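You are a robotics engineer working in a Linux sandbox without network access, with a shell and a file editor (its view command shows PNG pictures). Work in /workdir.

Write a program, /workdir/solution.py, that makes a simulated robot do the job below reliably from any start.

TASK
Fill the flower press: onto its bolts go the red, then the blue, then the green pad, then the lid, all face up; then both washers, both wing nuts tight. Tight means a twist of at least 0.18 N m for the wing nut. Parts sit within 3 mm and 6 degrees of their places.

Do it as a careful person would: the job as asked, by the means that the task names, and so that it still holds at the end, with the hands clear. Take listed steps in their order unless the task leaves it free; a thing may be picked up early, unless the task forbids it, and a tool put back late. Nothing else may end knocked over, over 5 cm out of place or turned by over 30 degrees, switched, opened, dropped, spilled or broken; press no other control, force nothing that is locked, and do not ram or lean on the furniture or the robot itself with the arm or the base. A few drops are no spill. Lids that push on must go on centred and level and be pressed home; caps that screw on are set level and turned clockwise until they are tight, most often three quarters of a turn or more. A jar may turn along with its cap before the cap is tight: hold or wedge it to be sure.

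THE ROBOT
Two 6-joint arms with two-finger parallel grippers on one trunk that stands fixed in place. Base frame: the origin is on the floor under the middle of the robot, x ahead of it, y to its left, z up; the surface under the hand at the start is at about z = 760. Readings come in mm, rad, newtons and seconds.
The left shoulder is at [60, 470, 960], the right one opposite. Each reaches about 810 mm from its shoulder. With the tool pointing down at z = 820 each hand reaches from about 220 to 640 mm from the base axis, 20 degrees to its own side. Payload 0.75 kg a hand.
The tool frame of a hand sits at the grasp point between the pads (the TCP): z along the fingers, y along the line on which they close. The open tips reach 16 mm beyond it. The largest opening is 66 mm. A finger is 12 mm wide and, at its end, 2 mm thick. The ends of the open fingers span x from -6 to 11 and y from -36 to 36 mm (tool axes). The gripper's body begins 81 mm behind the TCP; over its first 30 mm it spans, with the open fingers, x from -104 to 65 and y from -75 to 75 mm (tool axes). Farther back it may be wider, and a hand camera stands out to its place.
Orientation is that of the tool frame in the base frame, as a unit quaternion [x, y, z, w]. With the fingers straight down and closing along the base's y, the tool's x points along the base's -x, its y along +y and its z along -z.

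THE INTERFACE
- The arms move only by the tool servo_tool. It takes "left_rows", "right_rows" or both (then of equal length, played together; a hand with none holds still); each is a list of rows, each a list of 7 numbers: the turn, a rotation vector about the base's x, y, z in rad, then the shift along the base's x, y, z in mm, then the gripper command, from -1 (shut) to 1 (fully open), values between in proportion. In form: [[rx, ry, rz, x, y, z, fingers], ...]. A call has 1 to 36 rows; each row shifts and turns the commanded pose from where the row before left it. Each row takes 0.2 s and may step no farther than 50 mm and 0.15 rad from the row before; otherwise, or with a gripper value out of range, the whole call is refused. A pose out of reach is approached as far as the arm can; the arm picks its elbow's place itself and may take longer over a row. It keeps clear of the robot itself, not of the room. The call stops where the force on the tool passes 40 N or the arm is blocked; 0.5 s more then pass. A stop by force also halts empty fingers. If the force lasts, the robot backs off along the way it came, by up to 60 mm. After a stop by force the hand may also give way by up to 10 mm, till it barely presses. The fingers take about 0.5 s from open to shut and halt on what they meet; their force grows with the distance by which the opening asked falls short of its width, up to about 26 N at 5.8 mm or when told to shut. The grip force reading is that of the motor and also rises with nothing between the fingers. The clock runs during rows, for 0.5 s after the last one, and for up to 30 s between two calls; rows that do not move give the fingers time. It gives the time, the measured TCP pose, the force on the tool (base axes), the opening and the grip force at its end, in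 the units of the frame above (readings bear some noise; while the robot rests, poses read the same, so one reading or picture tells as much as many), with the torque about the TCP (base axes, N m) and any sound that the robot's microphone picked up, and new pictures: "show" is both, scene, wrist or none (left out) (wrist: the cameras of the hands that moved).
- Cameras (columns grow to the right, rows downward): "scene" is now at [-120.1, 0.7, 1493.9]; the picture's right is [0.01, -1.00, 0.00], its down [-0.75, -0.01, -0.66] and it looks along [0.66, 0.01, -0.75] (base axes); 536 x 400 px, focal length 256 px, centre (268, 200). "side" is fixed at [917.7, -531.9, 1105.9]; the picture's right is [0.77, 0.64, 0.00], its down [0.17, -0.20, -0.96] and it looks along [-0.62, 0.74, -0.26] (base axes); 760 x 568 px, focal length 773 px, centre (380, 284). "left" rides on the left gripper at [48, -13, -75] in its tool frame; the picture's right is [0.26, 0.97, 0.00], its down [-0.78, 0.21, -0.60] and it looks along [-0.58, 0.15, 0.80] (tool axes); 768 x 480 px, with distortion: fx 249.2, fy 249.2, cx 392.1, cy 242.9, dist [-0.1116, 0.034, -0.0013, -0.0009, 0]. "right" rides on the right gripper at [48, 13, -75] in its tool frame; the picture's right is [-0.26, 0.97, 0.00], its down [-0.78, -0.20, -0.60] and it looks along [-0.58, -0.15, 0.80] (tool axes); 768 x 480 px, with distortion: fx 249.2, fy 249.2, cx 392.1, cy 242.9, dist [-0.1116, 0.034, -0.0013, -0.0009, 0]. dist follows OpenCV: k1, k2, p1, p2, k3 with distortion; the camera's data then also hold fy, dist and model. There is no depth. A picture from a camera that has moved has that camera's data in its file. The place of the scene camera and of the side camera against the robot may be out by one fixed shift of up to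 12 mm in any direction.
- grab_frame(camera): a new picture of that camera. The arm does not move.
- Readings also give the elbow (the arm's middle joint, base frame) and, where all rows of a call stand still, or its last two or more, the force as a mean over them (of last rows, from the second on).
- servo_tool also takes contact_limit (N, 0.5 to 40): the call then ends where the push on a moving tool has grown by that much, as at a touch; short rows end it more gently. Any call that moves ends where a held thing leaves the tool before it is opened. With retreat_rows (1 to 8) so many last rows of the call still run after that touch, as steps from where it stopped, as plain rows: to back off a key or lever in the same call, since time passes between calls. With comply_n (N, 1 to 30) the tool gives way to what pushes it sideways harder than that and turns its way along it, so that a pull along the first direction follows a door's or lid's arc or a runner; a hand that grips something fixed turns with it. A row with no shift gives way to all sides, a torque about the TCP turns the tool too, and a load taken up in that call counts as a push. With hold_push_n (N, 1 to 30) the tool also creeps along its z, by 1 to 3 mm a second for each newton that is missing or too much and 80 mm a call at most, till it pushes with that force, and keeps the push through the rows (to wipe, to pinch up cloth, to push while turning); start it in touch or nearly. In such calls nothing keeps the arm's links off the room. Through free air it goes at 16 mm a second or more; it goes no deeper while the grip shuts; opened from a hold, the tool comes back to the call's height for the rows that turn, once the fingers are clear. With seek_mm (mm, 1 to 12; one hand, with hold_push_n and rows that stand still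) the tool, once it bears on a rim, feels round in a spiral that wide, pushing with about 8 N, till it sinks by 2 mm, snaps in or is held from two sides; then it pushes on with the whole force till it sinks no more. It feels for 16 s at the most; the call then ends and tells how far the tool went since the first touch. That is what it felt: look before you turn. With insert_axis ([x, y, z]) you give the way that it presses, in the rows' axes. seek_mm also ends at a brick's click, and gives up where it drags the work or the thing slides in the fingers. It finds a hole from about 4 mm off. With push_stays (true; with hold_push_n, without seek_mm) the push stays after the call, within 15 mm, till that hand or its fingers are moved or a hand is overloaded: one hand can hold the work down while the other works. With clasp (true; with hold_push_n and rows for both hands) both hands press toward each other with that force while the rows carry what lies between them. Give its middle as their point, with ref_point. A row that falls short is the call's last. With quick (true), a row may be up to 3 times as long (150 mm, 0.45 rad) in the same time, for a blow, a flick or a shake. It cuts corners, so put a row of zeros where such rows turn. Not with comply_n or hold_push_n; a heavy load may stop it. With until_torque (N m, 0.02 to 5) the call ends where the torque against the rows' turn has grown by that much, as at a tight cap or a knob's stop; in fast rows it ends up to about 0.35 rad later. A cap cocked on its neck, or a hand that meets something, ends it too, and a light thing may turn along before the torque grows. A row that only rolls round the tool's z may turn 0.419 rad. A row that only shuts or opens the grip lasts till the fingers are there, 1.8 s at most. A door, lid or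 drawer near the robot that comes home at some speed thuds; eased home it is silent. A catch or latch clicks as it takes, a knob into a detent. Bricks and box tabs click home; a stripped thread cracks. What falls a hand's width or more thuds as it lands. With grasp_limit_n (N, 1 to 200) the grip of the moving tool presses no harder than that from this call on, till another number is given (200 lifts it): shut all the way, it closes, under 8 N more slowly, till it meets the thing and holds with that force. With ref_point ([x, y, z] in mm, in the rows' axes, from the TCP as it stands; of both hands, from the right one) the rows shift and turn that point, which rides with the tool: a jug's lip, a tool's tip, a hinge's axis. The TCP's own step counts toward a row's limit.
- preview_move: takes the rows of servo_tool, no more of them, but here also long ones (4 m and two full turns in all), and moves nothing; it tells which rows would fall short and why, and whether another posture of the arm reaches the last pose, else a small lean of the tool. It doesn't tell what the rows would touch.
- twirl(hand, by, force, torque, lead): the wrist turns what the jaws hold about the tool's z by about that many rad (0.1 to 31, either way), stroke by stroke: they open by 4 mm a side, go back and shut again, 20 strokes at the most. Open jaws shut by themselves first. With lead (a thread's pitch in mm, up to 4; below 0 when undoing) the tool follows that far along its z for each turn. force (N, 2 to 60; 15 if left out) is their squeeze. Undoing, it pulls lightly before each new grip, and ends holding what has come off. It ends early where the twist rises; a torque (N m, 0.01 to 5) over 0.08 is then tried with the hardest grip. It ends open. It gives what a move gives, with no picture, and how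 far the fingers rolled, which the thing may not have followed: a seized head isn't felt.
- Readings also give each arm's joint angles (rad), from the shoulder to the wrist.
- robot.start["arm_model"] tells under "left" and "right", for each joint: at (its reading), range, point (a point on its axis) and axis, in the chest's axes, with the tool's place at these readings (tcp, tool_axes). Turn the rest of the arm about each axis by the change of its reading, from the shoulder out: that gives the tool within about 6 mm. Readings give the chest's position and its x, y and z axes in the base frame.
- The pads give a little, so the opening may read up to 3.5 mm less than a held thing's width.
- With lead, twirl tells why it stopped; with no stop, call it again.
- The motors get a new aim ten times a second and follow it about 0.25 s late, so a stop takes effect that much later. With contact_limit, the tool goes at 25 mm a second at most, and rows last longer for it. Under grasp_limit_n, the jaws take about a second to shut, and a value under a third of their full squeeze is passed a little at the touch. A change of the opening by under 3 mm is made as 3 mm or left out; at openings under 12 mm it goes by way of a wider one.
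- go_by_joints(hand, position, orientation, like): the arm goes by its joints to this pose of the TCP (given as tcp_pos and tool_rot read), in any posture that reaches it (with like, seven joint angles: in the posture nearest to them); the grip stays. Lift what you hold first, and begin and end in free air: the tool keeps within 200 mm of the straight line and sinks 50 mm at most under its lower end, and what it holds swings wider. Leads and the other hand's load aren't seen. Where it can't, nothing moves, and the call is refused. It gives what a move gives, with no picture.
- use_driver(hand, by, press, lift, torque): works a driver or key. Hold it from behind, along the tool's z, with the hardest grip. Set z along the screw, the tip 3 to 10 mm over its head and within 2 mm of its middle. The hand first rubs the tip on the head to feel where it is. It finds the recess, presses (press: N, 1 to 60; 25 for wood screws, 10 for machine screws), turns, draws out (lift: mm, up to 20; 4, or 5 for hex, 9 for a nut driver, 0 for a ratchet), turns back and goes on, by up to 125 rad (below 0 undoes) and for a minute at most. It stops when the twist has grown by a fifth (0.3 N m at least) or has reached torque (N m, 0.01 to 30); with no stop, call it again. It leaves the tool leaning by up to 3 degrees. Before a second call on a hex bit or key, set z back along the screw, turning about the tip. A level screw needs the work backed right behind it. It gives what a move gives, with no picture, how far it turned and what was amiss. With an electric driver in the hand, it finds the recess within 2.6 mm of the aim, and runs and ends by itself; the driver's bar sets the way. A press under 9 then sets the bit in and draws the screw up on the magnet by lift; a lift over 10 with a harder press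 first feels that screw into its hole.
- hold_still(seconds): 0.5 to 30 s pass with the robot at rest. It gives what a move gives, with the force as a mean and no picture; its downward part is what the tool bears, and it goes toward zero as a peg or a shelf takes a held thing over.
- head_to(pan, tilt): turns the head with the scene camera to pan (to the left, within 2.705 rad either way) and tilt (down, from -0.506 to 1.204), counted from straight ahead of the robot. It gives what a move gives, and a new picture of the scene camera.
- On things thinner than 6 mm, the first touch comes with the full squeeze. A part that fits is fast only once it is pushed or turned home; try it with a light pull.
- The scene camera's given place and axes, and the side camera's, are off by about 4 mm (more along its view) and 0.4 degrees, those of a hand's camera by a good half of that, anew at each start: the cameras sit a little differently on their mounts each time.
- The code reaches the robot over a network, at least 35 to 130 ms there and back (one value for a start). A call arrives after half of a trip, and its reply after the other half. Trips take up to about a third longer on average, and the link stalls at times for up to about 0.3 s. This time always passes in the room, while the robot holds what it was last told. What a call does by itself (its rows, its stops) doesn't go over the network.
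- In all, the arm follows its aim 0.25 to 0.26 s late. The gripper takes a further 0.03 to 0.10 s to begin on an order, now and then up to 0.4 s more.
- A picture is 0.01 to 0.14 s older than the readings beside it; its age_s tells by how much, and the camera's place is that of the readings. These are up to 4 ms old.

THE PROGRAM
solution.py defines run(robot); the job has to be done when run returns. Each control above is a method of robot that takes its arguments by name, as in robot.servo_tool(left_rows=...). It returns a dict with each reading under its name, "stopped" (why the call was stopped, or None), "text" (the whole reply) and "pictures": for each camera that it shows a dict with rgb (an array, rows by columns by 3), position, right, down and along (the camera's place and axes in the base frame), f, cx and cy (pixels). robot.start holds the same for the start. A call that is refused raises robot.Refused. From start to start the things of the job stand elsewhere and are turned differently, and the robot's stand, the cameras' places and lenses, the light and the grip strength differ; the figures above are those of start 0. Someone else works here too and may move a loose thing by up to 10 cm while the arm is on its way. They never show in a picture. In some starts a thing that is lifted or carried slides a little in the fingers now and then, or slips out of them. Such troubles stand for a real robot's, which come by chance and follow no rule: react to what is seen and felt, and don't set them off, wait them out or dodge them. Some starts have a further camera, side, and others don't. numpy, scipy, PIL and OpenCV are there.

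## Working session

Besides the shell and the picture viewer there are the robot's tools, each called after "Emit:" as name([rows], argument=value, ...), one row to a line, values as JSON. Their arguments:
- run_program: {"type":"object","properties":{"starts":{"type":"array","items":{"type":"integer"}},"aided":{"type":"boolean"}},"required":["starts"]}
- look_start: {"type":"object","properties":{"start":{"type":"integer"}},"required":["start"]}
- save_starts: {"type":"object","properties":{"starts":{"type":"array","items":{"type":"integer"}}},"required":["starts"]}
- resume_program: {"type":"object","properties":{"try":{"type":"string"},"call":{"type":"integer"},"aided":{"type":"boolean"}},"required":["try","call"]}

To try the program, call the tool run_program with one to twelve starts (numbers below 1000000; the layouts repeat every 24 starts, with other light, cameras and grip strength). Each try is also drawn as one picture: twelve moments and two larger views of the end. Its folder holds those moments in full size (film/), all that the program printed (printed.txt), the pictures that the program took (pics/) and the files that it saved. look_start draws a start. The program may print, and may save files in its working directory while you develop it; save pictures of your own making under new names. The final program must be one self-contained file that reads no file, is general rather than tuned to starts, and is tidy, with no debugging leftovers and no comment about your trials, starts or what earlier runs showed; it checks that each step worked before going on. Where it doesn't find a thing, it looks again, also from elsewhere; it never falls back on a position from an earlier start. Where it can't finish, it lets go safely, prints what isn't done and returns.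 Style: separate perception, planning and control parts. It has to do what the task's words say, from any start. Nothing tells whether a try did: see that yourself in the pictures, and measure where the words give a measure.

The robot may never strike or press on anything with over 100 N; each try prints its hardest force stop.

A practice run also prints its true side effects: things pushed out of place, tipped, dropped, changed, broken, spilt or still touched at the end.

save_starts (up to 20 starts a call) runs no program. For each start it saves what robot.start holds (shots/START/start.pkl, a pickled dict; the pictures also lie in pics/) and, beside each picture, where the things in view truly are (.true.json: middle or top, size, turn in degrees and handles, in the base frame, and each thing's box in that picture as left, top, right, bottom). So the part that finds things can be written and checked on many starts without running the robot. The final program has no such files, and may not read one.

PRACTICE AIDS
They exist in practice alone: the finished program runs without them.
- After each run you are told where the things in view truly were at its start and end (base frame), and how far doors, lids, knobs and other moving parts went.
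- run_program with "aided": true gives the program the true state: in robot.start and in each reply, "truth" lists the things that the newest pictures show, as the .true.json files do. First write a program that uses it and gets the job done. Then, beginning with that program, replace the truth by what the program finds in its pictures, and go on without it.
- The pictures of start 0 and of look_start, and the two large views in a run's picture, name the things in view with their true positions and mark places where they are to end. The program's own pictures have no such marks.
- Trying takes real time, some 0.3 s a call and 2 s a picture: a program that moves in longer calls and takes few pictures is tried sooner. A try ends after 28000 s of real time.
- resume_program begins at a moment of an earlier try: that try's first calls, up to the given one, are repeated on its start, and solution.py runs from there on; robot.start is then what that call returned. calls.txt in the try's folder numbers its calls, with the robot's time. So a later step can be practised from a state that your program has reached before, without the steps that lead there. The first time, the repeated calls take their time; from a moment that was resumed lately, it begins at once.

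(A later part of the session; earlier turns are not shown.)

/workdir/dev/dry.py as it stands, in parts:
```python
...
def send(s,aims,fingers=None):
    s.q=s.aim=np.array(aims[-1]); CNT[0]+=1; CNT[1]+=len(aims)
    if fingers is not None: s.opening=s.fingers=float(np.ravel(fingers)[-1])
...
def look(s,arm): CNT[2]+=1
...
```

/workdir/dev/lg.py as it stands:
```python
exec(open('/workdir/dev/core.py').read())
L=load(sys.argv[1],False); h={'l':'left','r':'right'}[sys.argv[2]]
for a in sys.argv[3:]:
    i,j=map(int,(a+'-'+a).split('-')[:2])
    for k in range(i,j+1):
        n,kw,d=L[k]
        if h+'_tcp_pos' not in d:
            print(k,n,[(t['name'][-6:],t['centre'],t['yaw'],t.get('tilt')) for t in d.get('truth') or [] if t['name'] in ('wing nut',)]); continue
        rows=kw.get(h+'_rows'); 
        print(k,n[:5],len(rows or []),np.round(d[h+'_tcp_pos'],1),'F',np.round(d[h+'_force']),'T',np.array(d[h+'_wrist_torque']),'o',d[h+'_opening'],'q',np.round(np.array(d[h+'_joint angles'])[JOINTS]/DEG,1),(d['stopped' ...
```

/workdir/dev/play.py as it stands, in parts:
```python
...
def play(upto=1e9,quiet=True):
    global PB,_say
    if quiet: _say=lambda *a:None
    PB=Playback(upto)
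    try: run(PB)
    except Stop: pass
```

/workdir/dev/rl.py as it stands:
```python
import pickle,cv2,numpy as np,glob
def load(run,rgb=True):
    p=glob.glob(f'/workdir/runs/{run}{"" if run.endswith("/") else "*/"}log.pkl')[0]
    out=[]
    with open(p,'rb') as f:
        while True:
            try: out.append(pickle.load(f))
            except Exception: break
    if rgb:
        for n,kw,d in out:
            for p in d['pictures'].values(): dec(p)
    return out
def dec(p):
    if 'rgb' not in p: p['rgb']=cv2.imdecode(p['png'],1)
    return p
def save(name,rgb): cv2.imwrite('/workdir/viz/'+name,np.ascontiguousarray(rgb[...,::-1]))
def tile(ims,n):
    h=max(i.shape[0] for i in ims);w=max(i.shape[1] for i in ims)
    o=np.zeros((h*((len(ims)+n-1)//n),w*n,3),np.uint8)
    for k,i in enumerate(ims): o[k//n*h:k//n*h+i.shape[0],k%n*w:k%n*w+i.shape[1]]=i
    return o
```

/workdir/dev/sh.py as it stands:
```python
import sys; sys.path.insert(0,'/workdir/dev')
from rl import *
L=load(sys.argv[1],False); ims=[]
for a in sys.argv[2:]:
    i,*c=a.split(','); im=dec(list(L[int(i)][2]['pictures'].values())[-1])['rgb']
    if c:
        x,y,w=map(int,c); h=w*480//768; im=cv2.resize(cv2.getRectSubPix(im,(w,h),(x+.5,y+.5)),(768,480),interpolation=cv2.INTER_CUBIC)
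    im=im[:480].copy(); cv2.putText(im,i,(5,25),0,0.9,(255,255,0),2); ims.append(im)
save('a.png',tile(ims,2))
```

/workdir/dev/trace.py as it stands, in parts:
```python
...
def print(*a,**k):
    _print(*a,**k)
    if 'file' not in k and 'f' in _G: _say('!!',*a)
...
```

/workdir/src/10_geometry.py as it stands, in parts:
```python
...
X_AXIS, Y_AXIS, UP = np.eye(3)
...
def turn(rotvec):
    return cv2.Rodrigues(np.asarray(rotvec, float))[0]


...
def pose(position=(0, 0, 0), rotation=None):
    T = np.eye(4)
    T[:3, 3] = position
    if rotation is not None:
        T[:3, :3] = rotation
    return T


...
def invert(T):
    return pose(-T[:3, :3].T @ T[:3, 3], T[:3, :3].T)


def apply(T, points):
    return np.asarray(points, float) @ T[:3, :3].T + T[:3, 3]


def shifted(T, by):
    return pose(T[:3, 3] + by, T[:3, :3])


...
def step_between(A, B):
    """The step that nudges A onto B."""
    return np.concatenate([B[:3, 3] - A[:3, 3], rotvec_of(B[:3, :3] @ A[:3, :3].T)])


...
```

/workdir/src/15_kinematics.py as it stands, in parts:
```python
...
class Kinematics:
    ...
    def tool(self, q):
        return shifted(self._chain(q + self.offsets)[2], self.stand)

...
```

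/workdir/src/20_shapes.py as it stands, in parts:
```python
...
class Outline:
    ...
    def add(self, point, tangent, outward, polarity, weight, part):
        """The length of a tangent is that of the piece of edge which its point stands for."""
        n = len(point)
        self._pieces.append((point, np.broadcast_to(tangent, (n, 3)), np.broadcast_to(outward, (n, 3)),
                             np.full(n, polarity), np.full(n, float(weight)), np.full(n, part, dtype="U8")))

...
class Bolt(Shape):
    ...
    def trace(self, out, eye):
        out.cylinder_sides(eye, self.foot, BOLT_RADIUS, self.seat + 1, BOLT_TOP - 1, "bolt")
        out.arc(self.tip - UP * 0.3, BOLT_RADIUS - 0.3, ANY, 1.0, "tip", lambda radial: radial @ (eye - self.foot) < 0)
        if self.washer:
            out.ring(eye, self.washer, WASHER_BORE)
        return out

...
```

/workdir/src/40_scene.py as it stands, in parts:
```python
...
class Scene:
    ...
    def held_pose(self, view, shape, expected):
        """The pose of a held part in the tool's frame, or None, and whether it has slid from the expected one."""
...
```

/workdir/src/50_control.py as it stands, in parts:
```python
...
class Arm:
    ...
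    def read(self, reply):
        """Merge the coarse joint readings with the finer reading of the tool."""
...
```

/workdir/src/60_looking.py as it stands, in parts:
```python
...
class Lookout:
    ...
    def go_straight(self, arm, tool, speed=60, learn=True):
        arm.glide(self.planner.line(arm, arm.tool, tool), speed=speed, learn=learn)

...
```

```bash
cd /workdir; awk '/== tighten the right/{f=1} f' runs/025_start25/trace.txt | head -75 | cut -c1-170
```

```text
 382   743 == tighten the right wing nut cpu 53
 382   743 pick left press (455.4 99.3 759.9 y89.7 t0.2) press c1.7 lean -20/-20 goal (443.4 -0.7 759.9 y88.0 t0.2)
 388   758  _follow -> press Press 0.81 n64 d[-0.98 -0.89  0.61  0.17 -0.07 -0.13]
 391   761  _follow -> press Press 0.82 n50 d[-1.5  -0.24 -0.73  0.27 -0.05 -0.11]
 394   766  _lower_around -> miss [-0.67 -0.42  0.65  0.57  0.27  0.09]
 395   769  shut_on -> True 49.5
 397   775 hold_press -> (447.0 0.2 760.0 y87.8 t0.0)
 397   775 pick right wing nut (461.0 -160.5 761.6 y-154.5 t4.9) hub_grips c0.0 lean 0/0 goal (461.0 -160.5 761.6 y-154.5 t4.9)
 402   785  _follow -> wing nut Nut 0.66 n49 d[ 0.09  0.03 -0.21  1.    0.81 -1.3 ]
 405   788  _follow -> wing nut Nut 0.60 n68 d[-0.2   0.08 -0.32  1.32  0.44 -1.51]
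 410   796  _lower_around -> miss [-0.43  0.04  0.66 -0.48  0.46 -0.1 ]
 411   798  shut_on -> True 12.1
 416   810 held_pose -> [-0.55 -0.1  -0.2   0.8  -0.63  0.13] False
 416   810 _follow -> press Press 0.74 n95 d[-1.07  2.24 -0.73  0.11 -0.25 -0.71]
 416   810 _follow -> press Bolt 0.73 n65 d[ 0.24 -1.65  0.26  0.17 -0.06  0.14]
 419   815 held_pose -> [ 0.15 -0.11 -0.65 -0.27  0.47  1.05] False
 419   815 _follow -> press Press 0.69 n83 d[ 0.15 -1.26  0.87 -0.25  0.6  -0.07]
 419   815 _follow -> press Bolt 0.72 n63 d[-0.03 -0.7   0.11  0.04 -0.05  0.01]
 427   830 _touch_down -> landing [-0.14  0.33] miss [ 0.56  0.81  1.88  0.9  -0.74 -0.45] F[-0.7 -1.4 -1.6]
 429   831 held_pose -> [ 0.12 -0.02 -0.31  0.03  2.01 -1.6 ] False
 429   831 depth_on -> 1.4
 439   848 _touch_down -> landing [0.23 0.69] miss [-1.03 -2.2  -3.4  -0.19  1.02 -0.04] F[-4.6 -4.5 -0.6]
 441   849 held_pose -> [ 0.45 -0.11 -0.16 -0.6   0.84  0.77] False
 441   849 depth_on -> -3.9
 453   868 _touch_down -> landing [1.65 1.93] miss [-3.08 -3.53 -1.35  0.24  0.12  0.38] F[-1.1 -0.5  1. ]
 455   869 held_pose -> [-0.15 -0.03 -0.07 -0.75 -0.27  0.89] False
 455   869 depth_on -> -1.5
 468   891 _touch_down -> landing [ 0.14 -0.15] miss [-0.98 -1.24 -1.41 -0.23  0.47 -0.16] F[3.6 3.4 5.5]
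 470   892 held_pose -> [ 0.03  0.01 -0.04 -0.13  0.11 -0.08] False
 470   892 depth_on -> -1.5
 475   900 held_pose -> [-0.26  0.31 -0.24  0.42 -1.98 -1.85] False
 475   900 _follow -> press Press 0.76 n102 d[-0.68  0.29 -0.34  0.4   0.91 -0.09]
 475   900 _follow -> press Bolt 0.74 n65 d[ 0.99 -0.23  0.23 -0.01  0.03  0.36]
 478   905 held_pose -> [ 0.03  0.01  0.15 -0.16  1.15  0.4 ] False
 478   905 _follow -> press Press 0.71 n84 d[-0.7  -1.05  0.91 -0.09  2.05  0.01]
 478   905 _follow -> press Bolt 0.74 n65 d[ 0.27 -0.65  0.09  0.   -0.01  0.11]
 483   915 _touch_down -> landing [-0.17  0.13] miss [ 0.77  0.3   1.6   0.08 -0.1  -0.02] F[1.1 0.9 3.3]
 485   916 held_pose -> [ 0.34  0.05 -0.17  0.23  1.05 -1.28] False
 485   916 depth_on -> 1.3
 495   933 _touch_down -> landing [-0.57 -0.1 ] miss [ 0.16 -0.29 -1.35 -0.02  0.    0.81] F[ 0.8 -0.7  4.8]
 497   934 held_pose -> [ 0.04  0.1  -0.06  0.24 -0.37 -0.64] False
 497   934 depth_on -> -1.4
 503   944 _touch_down -> landing [ 0.08 -0.07] miss [ 1.24  0.68 -1.12  0.27 -0.16  0.03] F[1.5 0.4 0.2]
 505   946 held_pose -> [ 0.22 -0.05 -0.12  0.71  0.32 -0.69] False
 505   946 depth_on -> -0.7
 511   957 _touch_down -> landing [ 0.01 -0.11] miss [-0.35 -0.79 -1.5   0.05 -0.33 -0.04] F[1.5 1.  2.9]
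 513   958 held_pose -> [-0.2  -0.02 -0.29 -0.06 -0.77  0.03] False
 513   958 depth_on -> -1.8
 518   966 held_pose -> [-0.05  0.02 -0.06 -0.29 -0.81 -0.24] False
 518   966 _follow -> press Press 0.76 n95 d[-0.86  1.27 -0.61  0.4   0.37 -0.52]
 518   966 _follow -> press Bolt 0.83 n64 d[-0.3   0.04  0.13 -0.08  0.1  -0.1 ]
 521   971 held_pose -> [ 0.01  0.07 -0.12  0.24  0.56  0.36] False
 521   971 _follow -> press Press 0.72 n81 d[-0.16 -0.46  0.48  0.09  1.49 -0.02]
 521   971 _follow -> press Bolt 0.73 n64 d[-0.16 -0.27  0.13  0.06  0.07 -0.05]
 524   979 _touch_down -> landing [-0.13 -0.13] miss [-1.1  -0.27  0.61  0.46 -0.79 -0.09] F[0.3 0.2 0.5]
 526   980 held_pose -> [-0.21 -0.17 -0.25  0.24  1.4  -3.9 ] False
 526   980 depth_on -> 0.6
 539  1001 _touch_down -> landing [ 0.19 -0.26] miss [-1.7  -1.27 -1.73  0.24 -0.89 -0.59] F[4.7 3.8 9.4]
 541  1002 held_pose -> [ 0.15  0.05 -0.11  0.29  0.41 -1.67] False
 541  1002 depth_on -> -1.9
 554  1024 _touch_down -> landing [0.04 0.83] miss [-0.85 -1.33 -1.88  0.58 -0.25 -0.11] F[-2.1 -2.9  0.7]
 556  1025 held_pose -> [ 0.04  0.   -0.18 -0.48  0.35 -0.03] False
 556  1025 depth_on -> -2.1
 567  1043 _touch_down -> landing [1.24 1.  ] miss [-2.19 -1.72 -1.95 -0.38 -0.91 -0.01] F[-1.5 -0.8  0.6]
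 569  1044 held_pose -> [ 0.09  0.02 -0.12 -0.1   0.24  0.07] False
 569  1044 depth_on -> -2.1
 570  1046 !! Setback in 'tighten the right wing nut': the wing nut won't go over the bolt
 574  1060 let_go (458.6 -159.2 764.4 y-148.2 t5.9)
 583  1077 _follow -> press Press 0.88 n67 d[ 1.2   0.16 -0.45  0.   -0.13 -0.03]
 583  1077 inspect wing nut [ 458.91 -158.47  772.4 ]
 594  1101 _accept -> wing nut True 0.59 (459.9 -160.2 762.4 y-143.4 t2.9)
 594  1101 pick left press (447.2 -0.5 760.0 y87.5 t0.0) press c1.1 lean -20/-20 goal (443.4 -0.7 759.9 y88.0 t0.2)
 599  1115  _follow -> press Press 0.86 n66 d[ 0.21  0.58 -0.76  0.81 -0.36 -0.39]
 602  1119  _follow -> press Press 0.89 n49 d[ 0.05 -0.02 -0.32  0.18 -0.    0.17]
 607  1127  _lower_around -> miss [ 0.49 -0.51 -0.37 -0.53  0.51 -0.3 ]
```

```bash
cd /workdir; for s in 25 32 36 37 39 40 42; do echo "# $s"; awk '/== stand the wing/{f=1} f' runs/025_start$s/trace.txt | grep -E "pick .* wing nut|!!|==" -A4 | grep -E "pick .* wing nut|!!|== t|shut_on" | grep -v "slide the press" | cut -c1-135 | sed 's/wing nut//; s/Setback in//' | awk '/shut_on/{printf " [%s]",$NF; next} {printf "\n%s",$0}' | head -24; echo; done
```

```text
# 25

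 288   546 pick left  (482.2 256.3 766.5 y158.2 t90.2) span_grips c1.1 lean -35/46 goal (484.0 265.4 761.1 y0.0 t10.0)
 304   578 !!  'stand the s up': stopped in row 6 (left hand): the held thing left the tool; the commanded pose is no
 317   602 pick left  (454.5 261.3 766.4 y126.7 t91.1) span_grips c1.1 lean -35/46 goal (470.2 267.7 761.1 y-60.0 t10.0) [32.4]
 348   669 pick right  (460.3 -105.5 766.8 y-2.2 t89.6) span_grips c1.3 lean -35/45 goal (460.7 -157.2 761.1 y-150.0 t10.0) [32.8]
 382   743 == tighten the right  cpu 53
 397   775 pick right  (461.0 -160.5 761.6 y-154.5 t4.9) hub_grips c0.0 lean 0/0 goal (461.0 -160.5 761.6 y-154.5 t4.9) [12.1]
 570  1046 !!  'tighten the right ': the wing nut won't go over the bolt
 610  1132 pick right  (459.9 -160.2 762.4 y-143.4 t2.9) hub_grips c0.0 lean -3/-3 goal (459.9 -160.2 762.4 y-143.4 t2.9) [11.7]
 793  1414 !!  'tighten the right ': the wing nut won't go over the bolt
 834  1502 pick right  (460.5 -160.8 761.9 y-143.0 t2.3) hub_grips c0.0 lean -2/-2 goal (460.5 -160.8 761.9 y-143.0 t2.3) [11.7]
1026  1804 !!  'tighten the right ': the wing nut won't go over the bolt
1064  1886 pick right  (458.7 -161.7 762.2 y-140.2 t0.8) hub_grips c0.0 lean 0/0 goal (458.7 -161.7 762.2 y-140.2 t0.8) [11.7]
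1248  2170 !!  'tighten the right ': the wing nut won't go over the bolt
1288  2256 pick right  (456.3 -163.2 761.4 y-145.6 t1.6) hub_grips c0.0 lean -2/-2 goal (456.3 -163.2 761.4 y-145.6 t1.6) [11.7]
1477  2553 !!  'tighten the right ': the wing nut won't go over the bolt
1519  2640 pick right  (455.5 -164.9 761.8 y-141.3 t2.1) hub_grips c0.0 lean -2/-2 goal (455.5 -164.9 761.8 y-141.3 t2.1) [11.7]
1679  2890 !!  'tighten the right ': the wing nut won't go over the bolt
1721  2978 pick right  (453.8 -165.9 762.0 y-143.3 t2.2) hub_grips c0.0 lean -2/-2 goal (453.8 -165.9 762.0 y-143.3 t2.2) [11.7]
1902  3261 !!  'tighten the right ': the wing nut won't go over the bolt
# 32

 304   591 pick left  (610.4 65.9 766.4 y-53.5 t90.9) axis_grips c12.9 lean -30/-30 goal (542.9 213.9 766.6 y-83.5 t90.9) [8.8]
 337   658 pick left  (538.0 211.5 766.5 y-94.2 t90.9) span_grips c2.0 lean -35/46 goal (529.7 214.2 761.1 y-30.0 t10.0) [32.1]
 364   714 pick right  (524.2 -165.1 760.0 y166.0 t0.1) upright_grips c0.2 lean 0/0 goal (523.0 -213.0 760.0 y-150.0 t0.0) [12.1]
 394   775 == tighten the right  cpu 90
 408   804 pick right  (523.8 -213.5 760.6 y-152.1 t0.6) hub_grips c0.0 lean -1/-1 goal (523.8 -213.5 760.6 y-152.1 t0.6) [11.9]
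 573  1051 !!  'tighten the right ': the wing nut won't go over the bolt
 615  1135 pick right  (521.5 -213.8 761.9 y-154.0 t2.1) hub_grips c0.0 lean -2/-2 goal (521.5 -213.8 761.9 y-154.0 t2.1) [11.9]
 794  1397 !!  'tighten the right ': the wing nut won't go over the bolt
 832  1477 pick right  (521.0 -212.1 761.7 y-156.1 t2.1) hub_grips c0.0 lean -2/-2 goal (521.0 -212.1 761.7 y-156.1 t2.1) [11.9]
1017  1747 !!  'tighten the right ': the wing nut won't go over the bolt
1056  1829 pick right  (518.2 -214.5 761.6 y-154.1 t0.5) hub_grips c0.0 lean -1/-1 goal (518.2 -214.5 761.6 y-154.1 t0.5) [11.9]
1327  2301 == tighten the left  cpu 131
1341  2338 pick left  (528.4 215.7 760.0 y149.0 t0.2) hub_grips c0.0 lean 0/0 goal (528.4 215.7 760.0 y149.0 t0.2) [11.9]
# 36

 297   568 pick left  (537.1 208.2 766.5 y-43.9 t90.2) span_grips c4.4 lean -10/53 goal (350.4 210.0 769.0 y150.0 t27.0) [32.5]
 332   642 pick right  (316.2 -135.1 766.6 y-13.1 t88.8) span_grips c2.4 lean -25/45 goal (315.3 -157.3 762.1 y-120.0 t19.0) [32.5]
 365   716 == tighten the right  cpu 101
 384   753 pick right  (319.1 -159.7 760.0 y65.5 t0.0) hub_grips c0.0 lean 0/0 goal (319.1 -159.7 760.0 y65.5 t0.0) [11.8]
 408   793 !!  'tighten the right ': a pose is out of the right arm's reach
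 450   878 pick right  (313.9 -162.8 760.0 y78.6 t0.0) hub_grips c0.0 lean 0/0 goal (313.9 -162.8 760.0 y78.6 t0.0) [11.8]
 618  1198 == tighten the left  cpu 114
 648  1260 pick left  (349.5 209.2 766.0 y147.9 t0.0) hub_grips c0.0 lean 0/0 goal (349.5 209.2 766.0 y147.9 t0.0) [11.8]
 859  1643 !! The press is filled and both s are tight.
# 37

 352   704 pick left  (639.6 198.0 766.6 y-12.2 t90.2) axis_grips c8.4 lean -25/-25 goal (373.6 174.8 772.5 y107.8 t90.2) [9.9]
 386   785 pick left  (379.0 183.0 772.4 y96.7 t89.6) span_grips c1.2 lean -35/45 goal (505.0 208.4 761.1 y0.0 t10.0) [32.3]
 413   841 pick right  (486.3 -165.9 766.4 y6.3 t88.1) span_grips c1.0 lean -35/43 goal (487.7 -205.2 761.1 y-150.0 t10.0) [32.6]
 447   915 == tighten the right  cpu 90
 468   955 pick right  (488.3 -205.8 760.0 y-158.6 t3.7) hub_grips c0.0 lean 0/0 goal (488.3 -205.8 760.0 y-158.6 t3.7) [12.0]
 639  1292 == tighten the left  cpu 96
 652  1321 pick left  (504.8 208.2 760.0 y0.2 t0.0) hub_grips c0.1 lean 0/0 goal (504.8 208.2 760.0 y0.2 t0.0) [12.0]
 824  1669 !! The press is filled and both s are tight.
# 39

 400   799 pick left  (660.0 235.4 766.5 y-169.6 t90.4) axis_grips c8.4 lean 30/30 goal (548.4 229.1 766.6 y-169.6 t90.4) [10.5]
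 429   870 pick left  (548.2 232.1 766.7 y-174.0 t90.6) span_grips c1.2 lean -35/46 goal (547.7 238.2 761.1 y-30.0 t10.0) [32.0]
 447   902 !!  'stand the s up': stopped in row 3 (left hand): the held thing left the tool; the commanded pose is no
 460   926 pick left  (547.9 237.8 766.6 y-157.3 t90.0) span_grips c1.4 lean -35/45 goal (544.7 238.2 761.1 y-30.0 t10.0) [11.2]
 473   954 !!  'stand the s up': the fingers missed the wing nut
 494  1010 pick left  (563.7 222.7 766.4 y35.9 t90.0) span_grips c7.5 lean 10/10 goal (543.7 229.7 766.5 y155.9 t90.0) [32.3]
 524  1070 pick left  (542.3 230.5 766.1 y153.3 t90.9) span_grips c1.5 lean -35/46 goal (547.7 238.2 761.1 y-30.0 t10.0) [32.0]
 543  1103 !!  'stand the s up': stopped in row 3 (left hand): the held thing left the tool; the commanded pose is no
 556  1126 pick left  (547.6 242.8 770.2 y-175.3 t117.6) span_grips c4.5 lean 20/-8 goal (547.0 229.0 766.5 y180.0 t90.0) [32.6]
 587  1183 pick left  (545.3 228.5 768.4 y-179.4 t90.9) span_grips c1.2 lean -35/46 goal (544.7 238.2 761.1 y-30.0 t10.0)
 600  1205 !!  'stand the s up': stopped in row 5 (left hand): the held thing left the tool; the commanded pose is no
 613  1228 pick left  (501.6 211.7 766.6 y-100.5 t88.3) span_grips c2.2 lean -30/49 goal (496.7 238.2 761.1 y-30.0 t10.0) [32.3]
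 631  1264 !!  'stand the s up': stopped in row 8 (left hand): the held thing left the tool; the commanded pose is no
 644  1288 pick left  (517.1 206.1 760.0 y165.3 t0.0) upright_grips c0.1 lean 0/0 goal (517.0 237.0 760.0 y150.0 t0.0) [11.9]
 676  1353 pick right  (506.5 -121.4 766.5 y7.5 t90.0) span_grips c1.2 lean -35/45 goal (508.7 -238.2 761.1 y-150.0 t10.0) [32.6]
 708  1421 == tighten the right  cpu 172
 725  1456 pick right  (508.4 -238.2 761.5 y-154.3 t4.0) hub_grips c0.0 lean -1/-1 goal (508.4 -238.2 761.5 y-154.3 t4.0) [11.9]
 883  1776 == tighten the left  cpu 178
 902  1823 pick left  (516.5 238.4 760.4 y150.9 t0.4) hub_grips c0.0 lean 0/0 goal (516.5 238.4 760.4 y150.9 t0.4) [11.9]
1003  1978 !!  'tighten the left ': a pose is out of the left arm's reach
1021  2020 pick left  (488.7 119.0 822.3 y39.5 t117.6) span_grips c4.8 lean 5/33 goal (406.4 184.1 772.5 y-30.0 t90.0) [32.6]
1050  2078 pick left  (407.9 184.6 771.9 y-29.4 t90.4) span_grips c1.3 lean -35/46 goal (496.7 220.2 761.1 y-30.0 t10.0) [32.3]
1094  2165 pick left  (496.0 219.9 760.0 y149.9 t0.1) hub_grips c0.0 lean 0/0 goal (496.0 219.9 760.0 y149.9 t0.1) [11.9]

# 40

 280   573 pick left  (467.0 282.4 766.7 y98.8 t90.8) span_grips c1.4 lean -35/46 goal (475.7 280.2 761.1 y-30.0 t10.0) [32.9]
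 311   637 pick right  (423.5 -79.7 766.3 y111.3 t90.5) span_grips c4.5 lean -10/54 goal (431.8 -174.1 763.0 y-150.0 t27.0) [32.6]
 343   703 == tighten the right  cpu 114
 357   734 pick right  (431.6 -176.5 760.0 y27.7 t0.1) hub_grips c0.0 lean 0/0 goal (431.6 -176.5 760.0 y27.7 t0.1) [11.8]
 519  1043 == tighten the left  cpu 121
 536  1084 pick left  (475.1 280.2 760.0 y150.5 t0.1) hub_grips c0.0 lean 0/0 goal (475.1 280.2 760.0 y150.5 t0.1) [11.8]
 766  1512 !! The press is filled and both s are tight.
# 42

 278   534 pick left  (591.5 -3.9 766.7 y153.3 t89.3) axis_grips c10.4 lean 35/35 goal (443.0 215.5 766.5 y93.3 t89.3) [10.7]
 314   613 pick left  (451.2 211.5 770.2 y82.9 t117.1) span_grips c4.4 lean 10/-17 goal (453.0 209.1 766.5 y150.0 t90.0) [33.0]
 343   671 pick left  (452.3 208.2 767.2 y150.8 t89.6) span_grips c1.0 lean -35/45 goal (457.0 217.4 761.1 y0.0 t10.0) [32.2]
 357   692 !!  'stand the s up': stopped in row 3 (left hand): the held thing left the tool; the commanded pose is no
 370   715 pick left  (438.9 205.0 766.5 y-179.5 t90.3) span_grips c1.2 lean -35/46 goal (445.7 214.2 761.1 y-30.0 t10.0) [32.2]
 399   778 pick right  (450.8 -93.3 766.6 y-14.7 t90.1) span_grips c1.8 lean -35/45 goal (448.7 -157.2 761.1 y-150.0 t10.0) [32.5]
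 429   844 == tighten the right  cpu 107
 445   877 pick right  (450.1 -159.7 760.4 y-156.9 t5.1) hub_grips c0.0 lean 0/0 goal (450.1 -159.7 760.4 y-156.9 t5.1) [12.0]
 618  1212 == tighten the left  cpu 114
 658  1294 pick left  (445.4 215.3 760.0 y151.2 t0.1) hub_grips c0.0 lean 0/0 goal (445.4 215.3 760.0 y151.2 t0.1) [12.0]
 864  1690 !! The press is filled and both s are tight.
```

```bash
cd /workdir; sed -n '/^ 288/,/^ 317/p' runs/025_start25/trace.txt | cut -c1-260; python3 dev/lg.py 025_start25/ l 297-305; sed -n '/^ 429/,/^ 460/p' runs/025_start39/trace.txt | cut -c1-160; python3 dev/lg.py 025_start39/ l 440-448;  python3 dev/lg.py 025_start42/ l 352-358
```

```text
 288   546 _follow -> washer Washer 0.84 n54 d[-0.39 -0.12 -0.26  0.3  -0.67 -9.48]
 288   546 == find both wing nuts cpu 41
 288   546 == stand the wing nuts up cpu 41
 288   546 pick left wing nut (482.2 256.3 766.5 y158.2 t90.2) span_grips c1.1 lean -35/46 goal (484.0 265.4 761.1 y0.0 t10.0)
 294   564  _follow -> wing nut Nut 0.59 n36 d[-0.15 -0.11  0.67  0.18 -0.3  -0.06]
 297   567  _follow -> wing nut Nut 0.60 n50 d[ 0.46 -0.19  1.02 -0.17 -0.14  0.66]
 303   576  _lower_around -> miss [ 0.24 -0.46  0.81  0.13 -0.01 -0.21]
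 304   578 !! Setback in 'stand the wing nuts up': stopped in row 6 (left hand): the held thing left the tool; the commanded pose is now the measured one
 306   583 inspect wing nut [485.11 263.62 766.89]
 307   584  reset_aim -> left False
 317   602 _accept -> wing nut True 0.59 (454.5 261.3 766.4 y126.7 t91.1)
297 grab_frame [('ng nut', [488.0, 269.0, 766.0], 159.0, 90), ('ng nut', [465.0, -110.0, 766.0], -2.0, 90)]
298 servo 5 [491.3 281.3 783.3] F [ 0.  1. -1.] T [-0.06  0.05 -0.03] o 48.0 q [10.5 41.8 88.2 37.5 61.4 56.5] 
299 servo 5 [490.2 282.2 770.3] F [-0. -1.  0.] T [ 0.   -0.05  0.02] o 48.0 q [10.5 43.3 88.2 37.9 60.3 55.4] 
300 servo 4 [491.2 282.  769.8] F [ 0. -1.  0.] T [-0.02 -0.02  0.04] o 48.0 q [10.4 43.3 88.4 38.3 59.9 55.2] 
301 servo 4 [489.6 281.9 770.6] F [-1.  0. -0.] T [ 0.01 -0.07  0.03] o 48.0 q [10.4 43.3 88.3 38.2 60.4 55.3] 
302 servo 4 [491.3 282.1 770.3] F [-0.  0. -1.] T [ 0.03 -0.06  0.  ] o 48.0 q [10.4 43.3 88.3 38.3 59.9 55.3] 
303 servo 5 [490.6 282.1 769.7] F [-0.  0.  1.] T [-0.03 -0.15  0.05] o 48.0 q [10.4 43.3 88.4 38.3 60.  55.3] 
304 servo 6 [491.4 283.6 773.1] F [-2.  0. -0.] T [ 0.01 -0.1   0.09] o 0.0 q [10.2 42.9 88.4 38.3 60.3 55.4] stopped in row 6 (left hand): the held thing left the tool; 
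305 servo 4 [491.7 283.4 773.2] F [-1. -0.  0.] T [ 0.05 -0.06  0.01] o 14.0 q [10.2 42.9 88.4 38.3 60.3 55.3] 
 429   870 _accept -> wing nut True 0.56 (548.2 232.1 766.7 y-174.0 t90.6)
 429   870 pick left wing nut (548.2 232.1 766.7 y-174.0 t90.6) span_grips c1.2 lean -35/46 goal (547.7 238.2 761.1 y-30.0 t10.0)
 434   884  _follow -> wing nut Nut 0.60 n39 d[-0.3   0.35  0.27  0.28  1.06  0.03]
 437   887  _follow -> wing nut Nut 0.63 n53 d[-0.17 -0.26 -0.56  0.31 -0.45 -0.24]
 445   899  _lower_around -> miss [ 0.27  0.15  0.21 -1.1  -0.23 -0.16]
 446   901  shut_on -> True 32.0
 447   902 !! Setback in 'stand the wing nuts up': stopped in row 3 (left hand): the held thing left the tool; the commanded pose is now the measured one
 449   907 inspect wing nut [545.62 242.11 767.  ]
 450   908  reset_aim -> left False
 460   926 _accept -> wing nut True 0.56 (547.9 237.8 766.6 y-157.3 t90.0)
440 servo 4 [547.8 239.5 775.5] F [ 2.  0. -0.] T [-0.08  0.06 -0.02] o 48.3 q [13.9 46.7 80.4 43.2 51.5 81.7] 
441 servo 4 [547.6 240.4 775. ] F [ 2. -0.  0.] T [ 0.01  0.02 -0.1 ] o 48.3 q [13.9 46.7 80.4 42.7 51.5 82.4] 
442 servo 4 [547.5 240.3 775. ] F [ 2. -1. -0.] T [-0.03  0.03 -0.03] o 48.3 q [13.9 46.7 80.4 42.7 51.5 82.4] 
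443 servo 4 [547.5 240.2 775.1] F [-0.  0.  0.] T [0.02 0.02 0.02] o 48.3 q [13.9 46.6 80.4 42.7 51.5 82.4] 
444 servo 4 [547.5 240.2 775.2] F [ 0. -0.  0.] T [-0.01  0.04 -0.05] o 48.3 q [13.9 46.6 80.5 42.7 51.5 82.4] 
445 servo 5 [547.5 240.4 774.2] F [ 0. -1.  0.] T [ 0.01  0.07 -0.05] o 48.3 q [13.9 46.7 80.4 42.7 51.5 82.4] 
446 servo 6 [547.7 239.7 775. ] F [-1.  0.  3.] T [ 0.    0.09 -0.01] o 32.0 q [13.9 46.7 80.4 42.9 51.5 82.4] 
447 servo 36 [546.6 240.3 807.6] F [-1.  0. -2.] T [ 0.02 -0.08  0.05] o 0.0 q [13.9 43.  80.3 40.7 54.7 85.6] stopped in row 3 (left hand): the held thing left the tool; 
448 servo 4 [546.5 239.8 808.5] F [-1.  0.  0.] T [ 0.07 -0.09  0.02] o 13.9 q [13.9 42.9 80.3 40.8 54.8 85.6] 
352 servo 4 [453.3 234.3 782.8] F [ 0. -0.  0.] T [-0.03  0.04 -0.01] o 48.1 q [17.6 42.3 87.7 35.9 65.1 55.1] 
353 servo 5 [452.7 234.4 772.4] F [ 1. -0.  1.] T [-0.02  0.    0.01] o 48.1 q [17.6 43.4 87.8 36.3 63.9 54.4] 
354 servo 4 [452.5 234.4 772.1] F [ 0.  0. -1.] T [-0.05  0.   -0.03] o 48.1 q [17.7 43.4 87.8 36.1 63.8 54.3] 
355 servo 5 [452.7 234.2 771.3] F [-2.  1.  3.] T [-0.03 -0.07 -0.05] o 47.6 q [17.7 43.6 87.7 36.1 63.9 54.3] 
356 servo 6 [453.1 233.9 771.6] F [-1.  1.  3.] T [-0.05 -0.1   0.04] o 32.2 q [17.7 43.6 87.7 36.2 63.8 54.4] 
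357 servo 36 [453.6 233.5 804.5] F [ 0. -1. -2.] T [ 0.   -0.11  0.03] o 0.0 q [17.6 39.7 87.6 35.3 67.1 56.9] stopped in row 3 (left hand): the held thing left the tool; 
358 servo 4 [453.9 233.6 804.9] F [-1. -0. -0.] T [ 0.   -0.02  0.  ] o 14.0 q [17.6 39.6 87.6 35.2 67.1 56.8] 
```

```bash
cd /workdir; cat dev/logwrap.py dev/build.sh; cat > dev/transplant.py <<'EOF'
"transplant(RUN,AT,robot) -> namespace of the present src with .job in the state of that run after call AT"
import os,glob
def transplant(RUN,AT,robot):
    cwd=os.getcwd(); O={'RUN':RUN,'__name__':'old'}
    exec(open('/workdir/dev/play.py').read(),O); O['play'](AT); os.chdir(cwd)
    N={'__name__':'new'}
    exec(''.join(open(f).read() for f in sorted(glob.glob('/workdir/src/*.py'))+['/workdir/dev/logwrap.py','/workdir/dev/trace.py']),N)
    job=N['job']=O['job']; seen=set()
    def walk(o):
        if id(o) in seen: return
        seen.add(id(o))
        if isinstance(o,dict): [walk(v) for v in o.values()]
        elif isinstance(o,(list,tuple)): [walk(v) for v in o]
        elif type(o).__module__=='old' and type(o).__name__ in N:
            o.__class__=N[type(o).__name__]; walk(o.__dict__)
    walk(job)
    N['PB']=O['PB']
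    for k in ('draw','save','tile'): N[k]=O[k]
    r=N['_G']['log']=N['_Log'](robot) if robot else O['PB']
    job.hands.robot=r
    for a in job.arms.values(): a.robot=r
    N['robot']=r
    return N
EOF
```

```text
import pickle as _pk, cv2 as _cv
class _Log:
    def __init__(s, robot):
        s._r=robot; s.Refused=robot.Refused; s.start=robot.start; s._f=open('log.pkl','wb'); s.n=0; s.truth=robot.start.get('truth')
        s._put('start',{},robot.start)
    def _put(s,name,kw,r):
        d=dict(r); d['text']=d.get('text','')[:260]
        if 'truth' in r: s.truth=r['truth']
        d['pictures']={c:{**{k:v for k,v in p.items() if k!='rgb'},'png':_cv.imencode('.png',p['rgb'],[_cv.IMWRITE_PNG_COMPRESSION,1])[1]} for c,p in r.get('pictures',{}).items()}
        _pk.dump((name,kw,d),s._f); s._f.flush(); s.n+=1
    def __getattr__(s,name):
        f=getattr(s._r,name)
        def g(**kw):
            try: r=f(**kw)
            except s.Refused as e: s._put(name,kw,{'refused':str(e)}); raise
            s._put(name,kw,r); return r
        return g
#!/bin/bash
cd /workdir; cat src/*.py > solution.py
if [ "$1" != clean ]; then cat dev/logwrap.py dev/trace.py $1 >> solution.py; fi
python3 -m pyflakes solution.py 2>/dev/null; python3 -c "import solution" && wc solution.py; rm -rf __pycache__
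```

```bash
cd /workdir; cat > solution.py <<'EOF'
exec(open('/workdir/dev/transplant.py').read())
EXP='''
hands=job.hands; arm=job.arms['left']; arm.fingers=48
def show(tag):
    v=hands.look(arm)
    print(robot.n-1,tag,'open',arm.opening,'F',arm.force,arm.tool[:3,3],[(t['centre'],t['yaw'],t.get('tilt')) for t in robot.truth if t['name']=='wing nut' and t['centre'][1]>100])
show('start')
for o in (41,37.5,34,30.8,27,0):
    try: arm.send([arm.aim]*3,o)
    except Setback as e: print(e)
    show(o)
for i in range(4):
    robot.hold_still(seconds=2); show('wait')
try: hands.go_straight(arm,shifted(arm.tool,UP*20),30)
except Setback as e: print(e)
show('lift')
'''
def run(robot):
    exec(EXP,transplant('025_start42',355,robot))
EOF
```

```text
(no output)
```

Emit:
resume_program(try="025_start42", call=355, aided=true)

```text
start 42: the program ran to its end; ended at 754 s after 35 calls; force stops 0; side effects: press nut is still touched; picture: runs/026_start42/film.png
truly, at the start (base frame, mm): flower press base middle [448.0, 72.0, 794.0], turned -78.0 degrees; poppy pad middle [282.0, -65.0, 777.0], turned -89.0 degrees; cornflower pad middle [357.0, 150.0, 777.0], turned -89.0 degrees; blotter pad middle [279.0, 149.0, 777.0], turned -89.0 degrees; flower press lid middle [360.0, -64.0, 779.0], turned -89.0 degrees; thick washer middle [445.0, 199.0, 763.0], turned -75.0 degrees; thick washer middle [401.0, -199.0, 763.0], turned 13.0 degrees; wing nut middle [591.0, 13.0, 766.0], turned 155.0 degrees; wing nut middle [446.0, -96.0, 766.0], turned -15.0 degrees; drying board middle [319.0, 42.0, 766.0], turned -89.0 degrees
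truly, at the end (base frame, mm): flower press base middle [448.0, 72.0, 794.0], turned -78.0 degrees; poppy pad middle [448.0, 71.0, 778.0], turned -77.0 degrees; cornflower pad middle [449.0, 71.0, 787.0], turned 102.0 degrees; blotter pad middle [448.0, 72.0, 796.0], turned 102.0 degrees; flower press lid middle [448.0, 73.0, 807.0], turned -78.0 degrees; thick washer middle [433.0, 144.0, 816.0], turned -33.0 degrees; thick washer middle [463.0, 0.0, 816.0], turned 85.0 degrees; wing nut middle [454.0, 223.0, 796.0], turned 104.0 degrees; wing nut middle [446.0, -96.0, 766.0], turned -15.0 degrees; drying board middle [319.0, 42.0, 766.0], turned -89.0 degrees; sketch block middle [775.0, 140.0, 764.0], turned -95.0 degrees; round brush middle [564.0, -525.0, 775.0], turned 90.0 degrees; large paper block middle [755.0, -65.0, 765.0], turned -87.0 degrees
truly, parts that move: sketchbook cover turns from 0 (shut) to 180 (open) degrees: 180 at the start, 180 to 180 on the way, 180 at the end; painted page turns from 0 (shut) to 180 (open) degrees: -0 at the start, -0 to -0 on the way, -0 at the end
2 start open 48.1 F [ 0.4 -0.3  0.4] [463.9  227.37 776.86] [([450.0, 222.0, 766.0], 152.0, 90)]
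5 41 open 41.1 F [ 0.3 -0.3 -0.8] [463.9  226.78 777.22] [([450.0, 222.0, 766.0], 152.0, 90)]
8 37.5 open 36.9 F [-1.5  0.6  0. ] [464.25 227.07 776.98] [([450.0, 222.0, 766.0], 152.0, 90)]
11 34 open 34.1 F [-0.5 -0.1 -0.3] [464.16 227.2  776.97] [([451.0, 222.0, 766.0], 151.0, 90)]
14 30.8 open 32.8 F [-0.2 -0.3  1. ] [464.23 226.95 777.41] [([451.0, 222.0, 766.0], 151.0, 90)]
17 27 open 32.0 F [-1.2  1.1  7. ] [464.18 227.19 777.62] [([451.0, 222.0, 767.0], 150.0, 90)]
20 0 open 11.2 F [1.3 0.  1.3] [466.33 227.69 780.73] [([454.0, 224.0, 777.0], 102.0, 116)]
23 wait open 11.2 F [0.5 0.8 2.6] [466.24 227.63 780.6 ] [([454.0, 224.0, 777.0], 103.0, 116)]
26 wait open 11.2 F [-0.1 -0.2  3.4] [466.19 227.5  780.63] [([454.0, 224.0, 777.0], 103.0, 116)]
29 wait open 11.2 F [1.7 0.4 3.7] [465.95 227.55 780.62] [([454.0, 224.0, 777.0], 104.0, 116)]
32 wait open 11.2 F [1.9 1.2 4.4] [465.74 227.15 780.57] [([454.0, 223.0, 777.0], 104.0, 116)]
35 lift open 11.2 F [ 2.  -0.7 -1.4] [465.69 227.26 799.08] [([454.0, 223.0, 796.0], 104.0, 116)]
```

```bash
cd /workdir; python3 dev/sh.py 026_start42/ 2,385,205,200 11,385,205,200 17,385,205,200 20,385,205,200
```

```text
(no output)
```

View /workdir/viz/a.png

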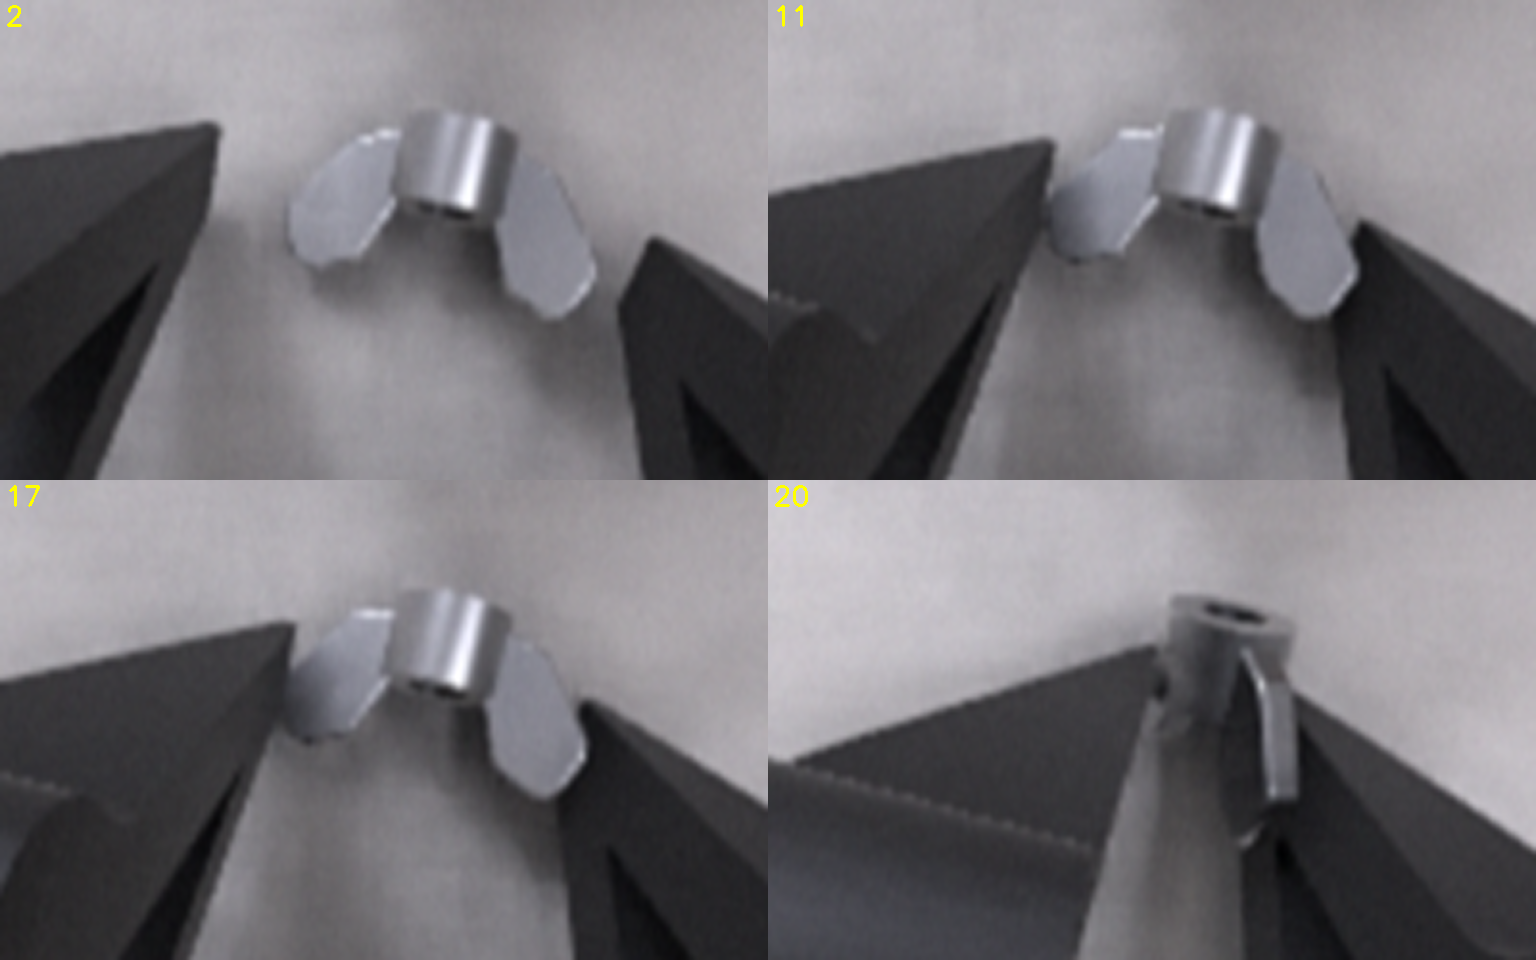

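```bash
cd /workdir; cat > solution.py <<'EOF'
exec(open('/workdir/dev/transplant.py').read())
EXP='''
hands=job.hands; arm=job.arms['left']; arm.fingers=48; nut=job.scene.nuts[0]
H=[invert(arm.tool)@nut.pose]; H0=H[0]
def show(tag):
    r=robot.hold_still(seconds=0.5); v=hands.look(arm); h,s=job.scene.held_pose(v,nut.shape,H[0])
    if h is not None: H[0]=h
    print(robot.n-1,tag,'open',arm.opening,r['left_gripper_force'],'F',arm.force,step_between(H0,H[0])*[1,1,1,57,57,57],[(t['centre'],t['yaw'],t.get('tilt')) for t in robot.truth if t['name']=='wing nut' and t['centre'][1]>100])
_say=lambda *a:None
show('start')
try:
    arm.send([arm.aim]*6,[44,40,36,31,31,31]); show('shut')
    hands.go_straight(arm,shifted(arm.tool,UP*60),100); show('lift')
    for i in range(3):
        robot.hold_still(seconds=6); show('wait')
    T=arm.tool
    hands.go_straight(arm,T@pose((0,0,0),turn(Y_AXIS*-0.7)),100); show('turn')
    for i in range(2):
        robot.hold_still(seconds=10); show('wait')
except Setback as e: print(e)
'''
def run(robot):
    exec(EXP,transplant('025_start42',355,robot))
EOF
```

```text
(no output)
```

Emit:
resume_program(try="025_start42", call=355, aided=true)

```text
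start 42: the program ran to its end; ended at 727 s after 8 calls; force stops 0; side effects: none; picture: runs/027_start42/film.png
truly, at the start (base frame, mm): flower press base middle [448.0, 72.0, 794.0], turned -78.0 degrees; poppy pad middle [282.0, -65.0, 777.0], turned -89.0 degrees; cornflower pad middle [357.0, 150.0, 777.0], turned -89.0 degrees; blotter pad middle [279.0, 149.0, 777.0], turned -89.0 degrees; flower press lid middle [360.0, -64.0, 779.0], turned -89.0 degrees; thick washer middle [445.0, 199.0, 763.0], turned -75.0 degrees; thick washer middle [401.0, -199.0, 763.0], turned 13.0 degrees; wing nut middle [591.0, 13.0, 766.0], turned 155.0 degrees; wing nut middle [446.0, -96.0, 766.0], turned -15.0 degrees; drying board middle [319.0, 42.0, 766.0], turned -89.0 degrees
truly, at the end (base frame, mm): flower press base middle [448.0, 72.0, 794.0], turned -78.0 degrees; poppy pad middle [448.0, 71.0, 778.0], turned -77.0 degrees; cornflower pad middle [449.0, 71.0, 787.0], turned 102.0 degrees; blotter pad middle [448.0, 72.0, 796.0], turned 102.0 degrees; flower press lid middle [448.0, 73.0, 807.0], turned -78.0 degrees; thick washer middle [433.0, 144.0, 816.0], turned -33.0 degrees; thick washer middle [463.0, 0.0, 816.0], turned 85.0 degrees; wing nut middle [453.0, 226.0, 766.0], turned 141.0 degrees; wing nut middle [446.0, -96.0, 766.0], turned -15.0 degrees; drying board middle [319.0, 42.0, 766.0], turned -89.0 degrees; sketch block middle [775.0, 140.0, 764.0], turned -95.0 degrees; round brush middle [564.0, -525.0, 775.0], turned 90.0 degrees; large paper block middle [755.0, -65.0, 765.0], turned -87.0 degrees
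3 start open 48.1 0.1 F [-0.3 -0.2 -0.1] [ 0.09  0.89 -0.27 -0.52  3.17 -0.39] [([450.0, 222.0, 766.0], 152.0, 90)]
7 shut open 33.0 7.0 F [-0.6  0.5  0.8] [-0.39  0.1   0.36 -0.95  2.79 -0.08] [([451.0, 222.0, 766.0], 150.0, 90)]
stopped in row 4 (left hand): the held thing left the tool; the commanded pose is now the measured one
```

```bash
cd /workdir; python3 - <<'EOF'
s=open('solution.py').read()
a=s.index("    hands.go_straight(arm,shifted(arm.tool,UP*60)"); b=s.index("except Setback")
s=s[:a]+'''    print(apply(H[0],[(17,0,12.4),(-17,0,12.4)]))
    for i in range(3):
        robot.hold_still(seconds=3); show('wait')
    for i in range(4):
        hands.go_straight(arm,shifted(arm.tool,UP*4),10); show('lift')
    for i in range(3):
        robot.hold_still(seconds=3); show('wait')
'''+s[b:]
open('solution.py','w').write(s)
EOF
python3 dev/lg.py 027_start42/ l 4-8
```

```text
4 servo 6 [453.3 233.7 771.8] F [ 0. -0. -0.] T [-0.03 -0.04  0.03] o 33.0 q [17.7 43.5 87.7 36.2 63.9 54.5] 
5 hold_ 0 [453.3 233.7 771.8] F [-0.  1.  1.] T [-0.03 -0.07  0.05] o 33.0 q [17.7 43.5 87.7 36.2 63.9 54.5] 
6 hold_ 0 [453.3 233.7 771.9] F [-1.  0.  1.] T [-0.03 -0.05  0.04] o 33.0 q [17.7 43.5 87.7 36.2 63.9 54.5] 
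7 grab_frame [('ng nut', [451.0, 222.0, 766.0], 150.0, 90), ('ng nut', [446.0, -96.0, 766.0], -15.0, 90)]
8 servo 9 [453.4 234.2 800. ] F [-1.  0. -2.] T [ 0.   -0.12  0.05] o 30.2 q [17.7 40.1 87.7 35.1 66.6 57.2] stopped in row 4 (left hand): the held thing left the tool; 
```

Emit:
resume_program(try="025_start42", call=355, aided=true)

```text
start 42: the program ran to its end; ended at 745 s after 20 calls; force stops 0; side effects: none; picture: runs/028_start42/film.png
truly, at the start (base frame, mm): flower press base middle [448.0, 72.0, 794.0], turned -78.0 degrees; poppy pad middle [282.0, -65.0, 777.0], turned -89.0 degrees; cornflower pad middle [357.0, 150.0, 777.0], turned -89.0 degrees; blotter pad middle [279.0, 149.0, 777.0], turned -89.0 degrees; flower press lid middle [360.0, -64.0, 779.0], turned -89.0 degrees; thick washer middle [445.0, 199.0, 763.0], turned -75.0 degrees; thick washer middle [401.0, -199.0, 763.0], turned 13.0 degrees; wing nut middle [591.0, 13.0, 766.0], turned 155.0 degrees; wing nut middle [446.0, -96.0, 766.0], turned -15.0 degrees; drying board middle [319.0, 42.0, 766.0], turned -89.0 degrees
truly, at the end (base frame, mm): flower press base middle [448.0, 72.0, 794.0], turned -78.0 degrees; poppy pad middle [448.0, 71.0, 778.0], turned -77.0 degrees; cornflower pad middle [449.0, 71.0, 787.0], turned 102.0 degrees; blotter pad middle [448.0, 72.0, 796.0], turned 102.0 degrees; flower press lid middle [448.0, 73.0, 807.0], turned -78.0 degrees; thick washer middle [433.0, 144.0, 816.0], turned -33.0 degrees; thick washer middle [463.0, 0.0, 816.0], turned 85.0 degrees; wing nut middle [453.0, 221.0, 766.0], turned 148.0 degrees; wing nut middle [446.0, -96.0, 766.0], turned -15.0 degrees; drying board middle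 [319.0, 42.0, 766.0], turned -89.0 degrees; sketch block middle [775.0, 140.0, 764.0], turned -95.0 degrees; round brush middle [564.0, -525.0, 775.0], turned 90.0 degrees; large paper block middle [755.0, -65.0, 765.0], turned -87.0 degrees
3 start open 48.1 0.1 F [-0.3 -0.2 -0.1] [ 0.56  0.87 -0.64 -0.18  6.39 -1.06] [([450.0, 222.0, 766.0], 152.0, 90)]
7 shut open 33.0 7.0 F [-0.6  0.5  0.8] [-0.28  0.02  0.15 -0.85  3.41 -0.27] [([451.0, 222.0, 766.0], 151.0, 90)]
[[  4.98  16.29   8.91]
 [  0.09 -16.37  16.98]]
11 wait open 33.0 7.1 F [ 0.8 -0.9  0.6] [-0.42 -0.07  0.4  -0.95  2.44 -0.76] [([451.0, 222.0, 767.0], 151.0, 90)]
15 wait open 32.8 6.1 F [ 0.2 -0.2  1.4] [-0.55 -0.17  0.69 -1.31  2.06 -0.64] [([451.0, 221.0, 767.0], 150.0, 90)]
19 wait open 32.2 5.6 F [-1.5  2.8  2.9] [-0.16  0.04  0.94 -2.02  2.62  1.06] [([451.0, 221.0, 767.0], 149.0, 90)]
stopped in row 4 (left hand): the held thing left the tool; the commanded pose is now the measured one
```

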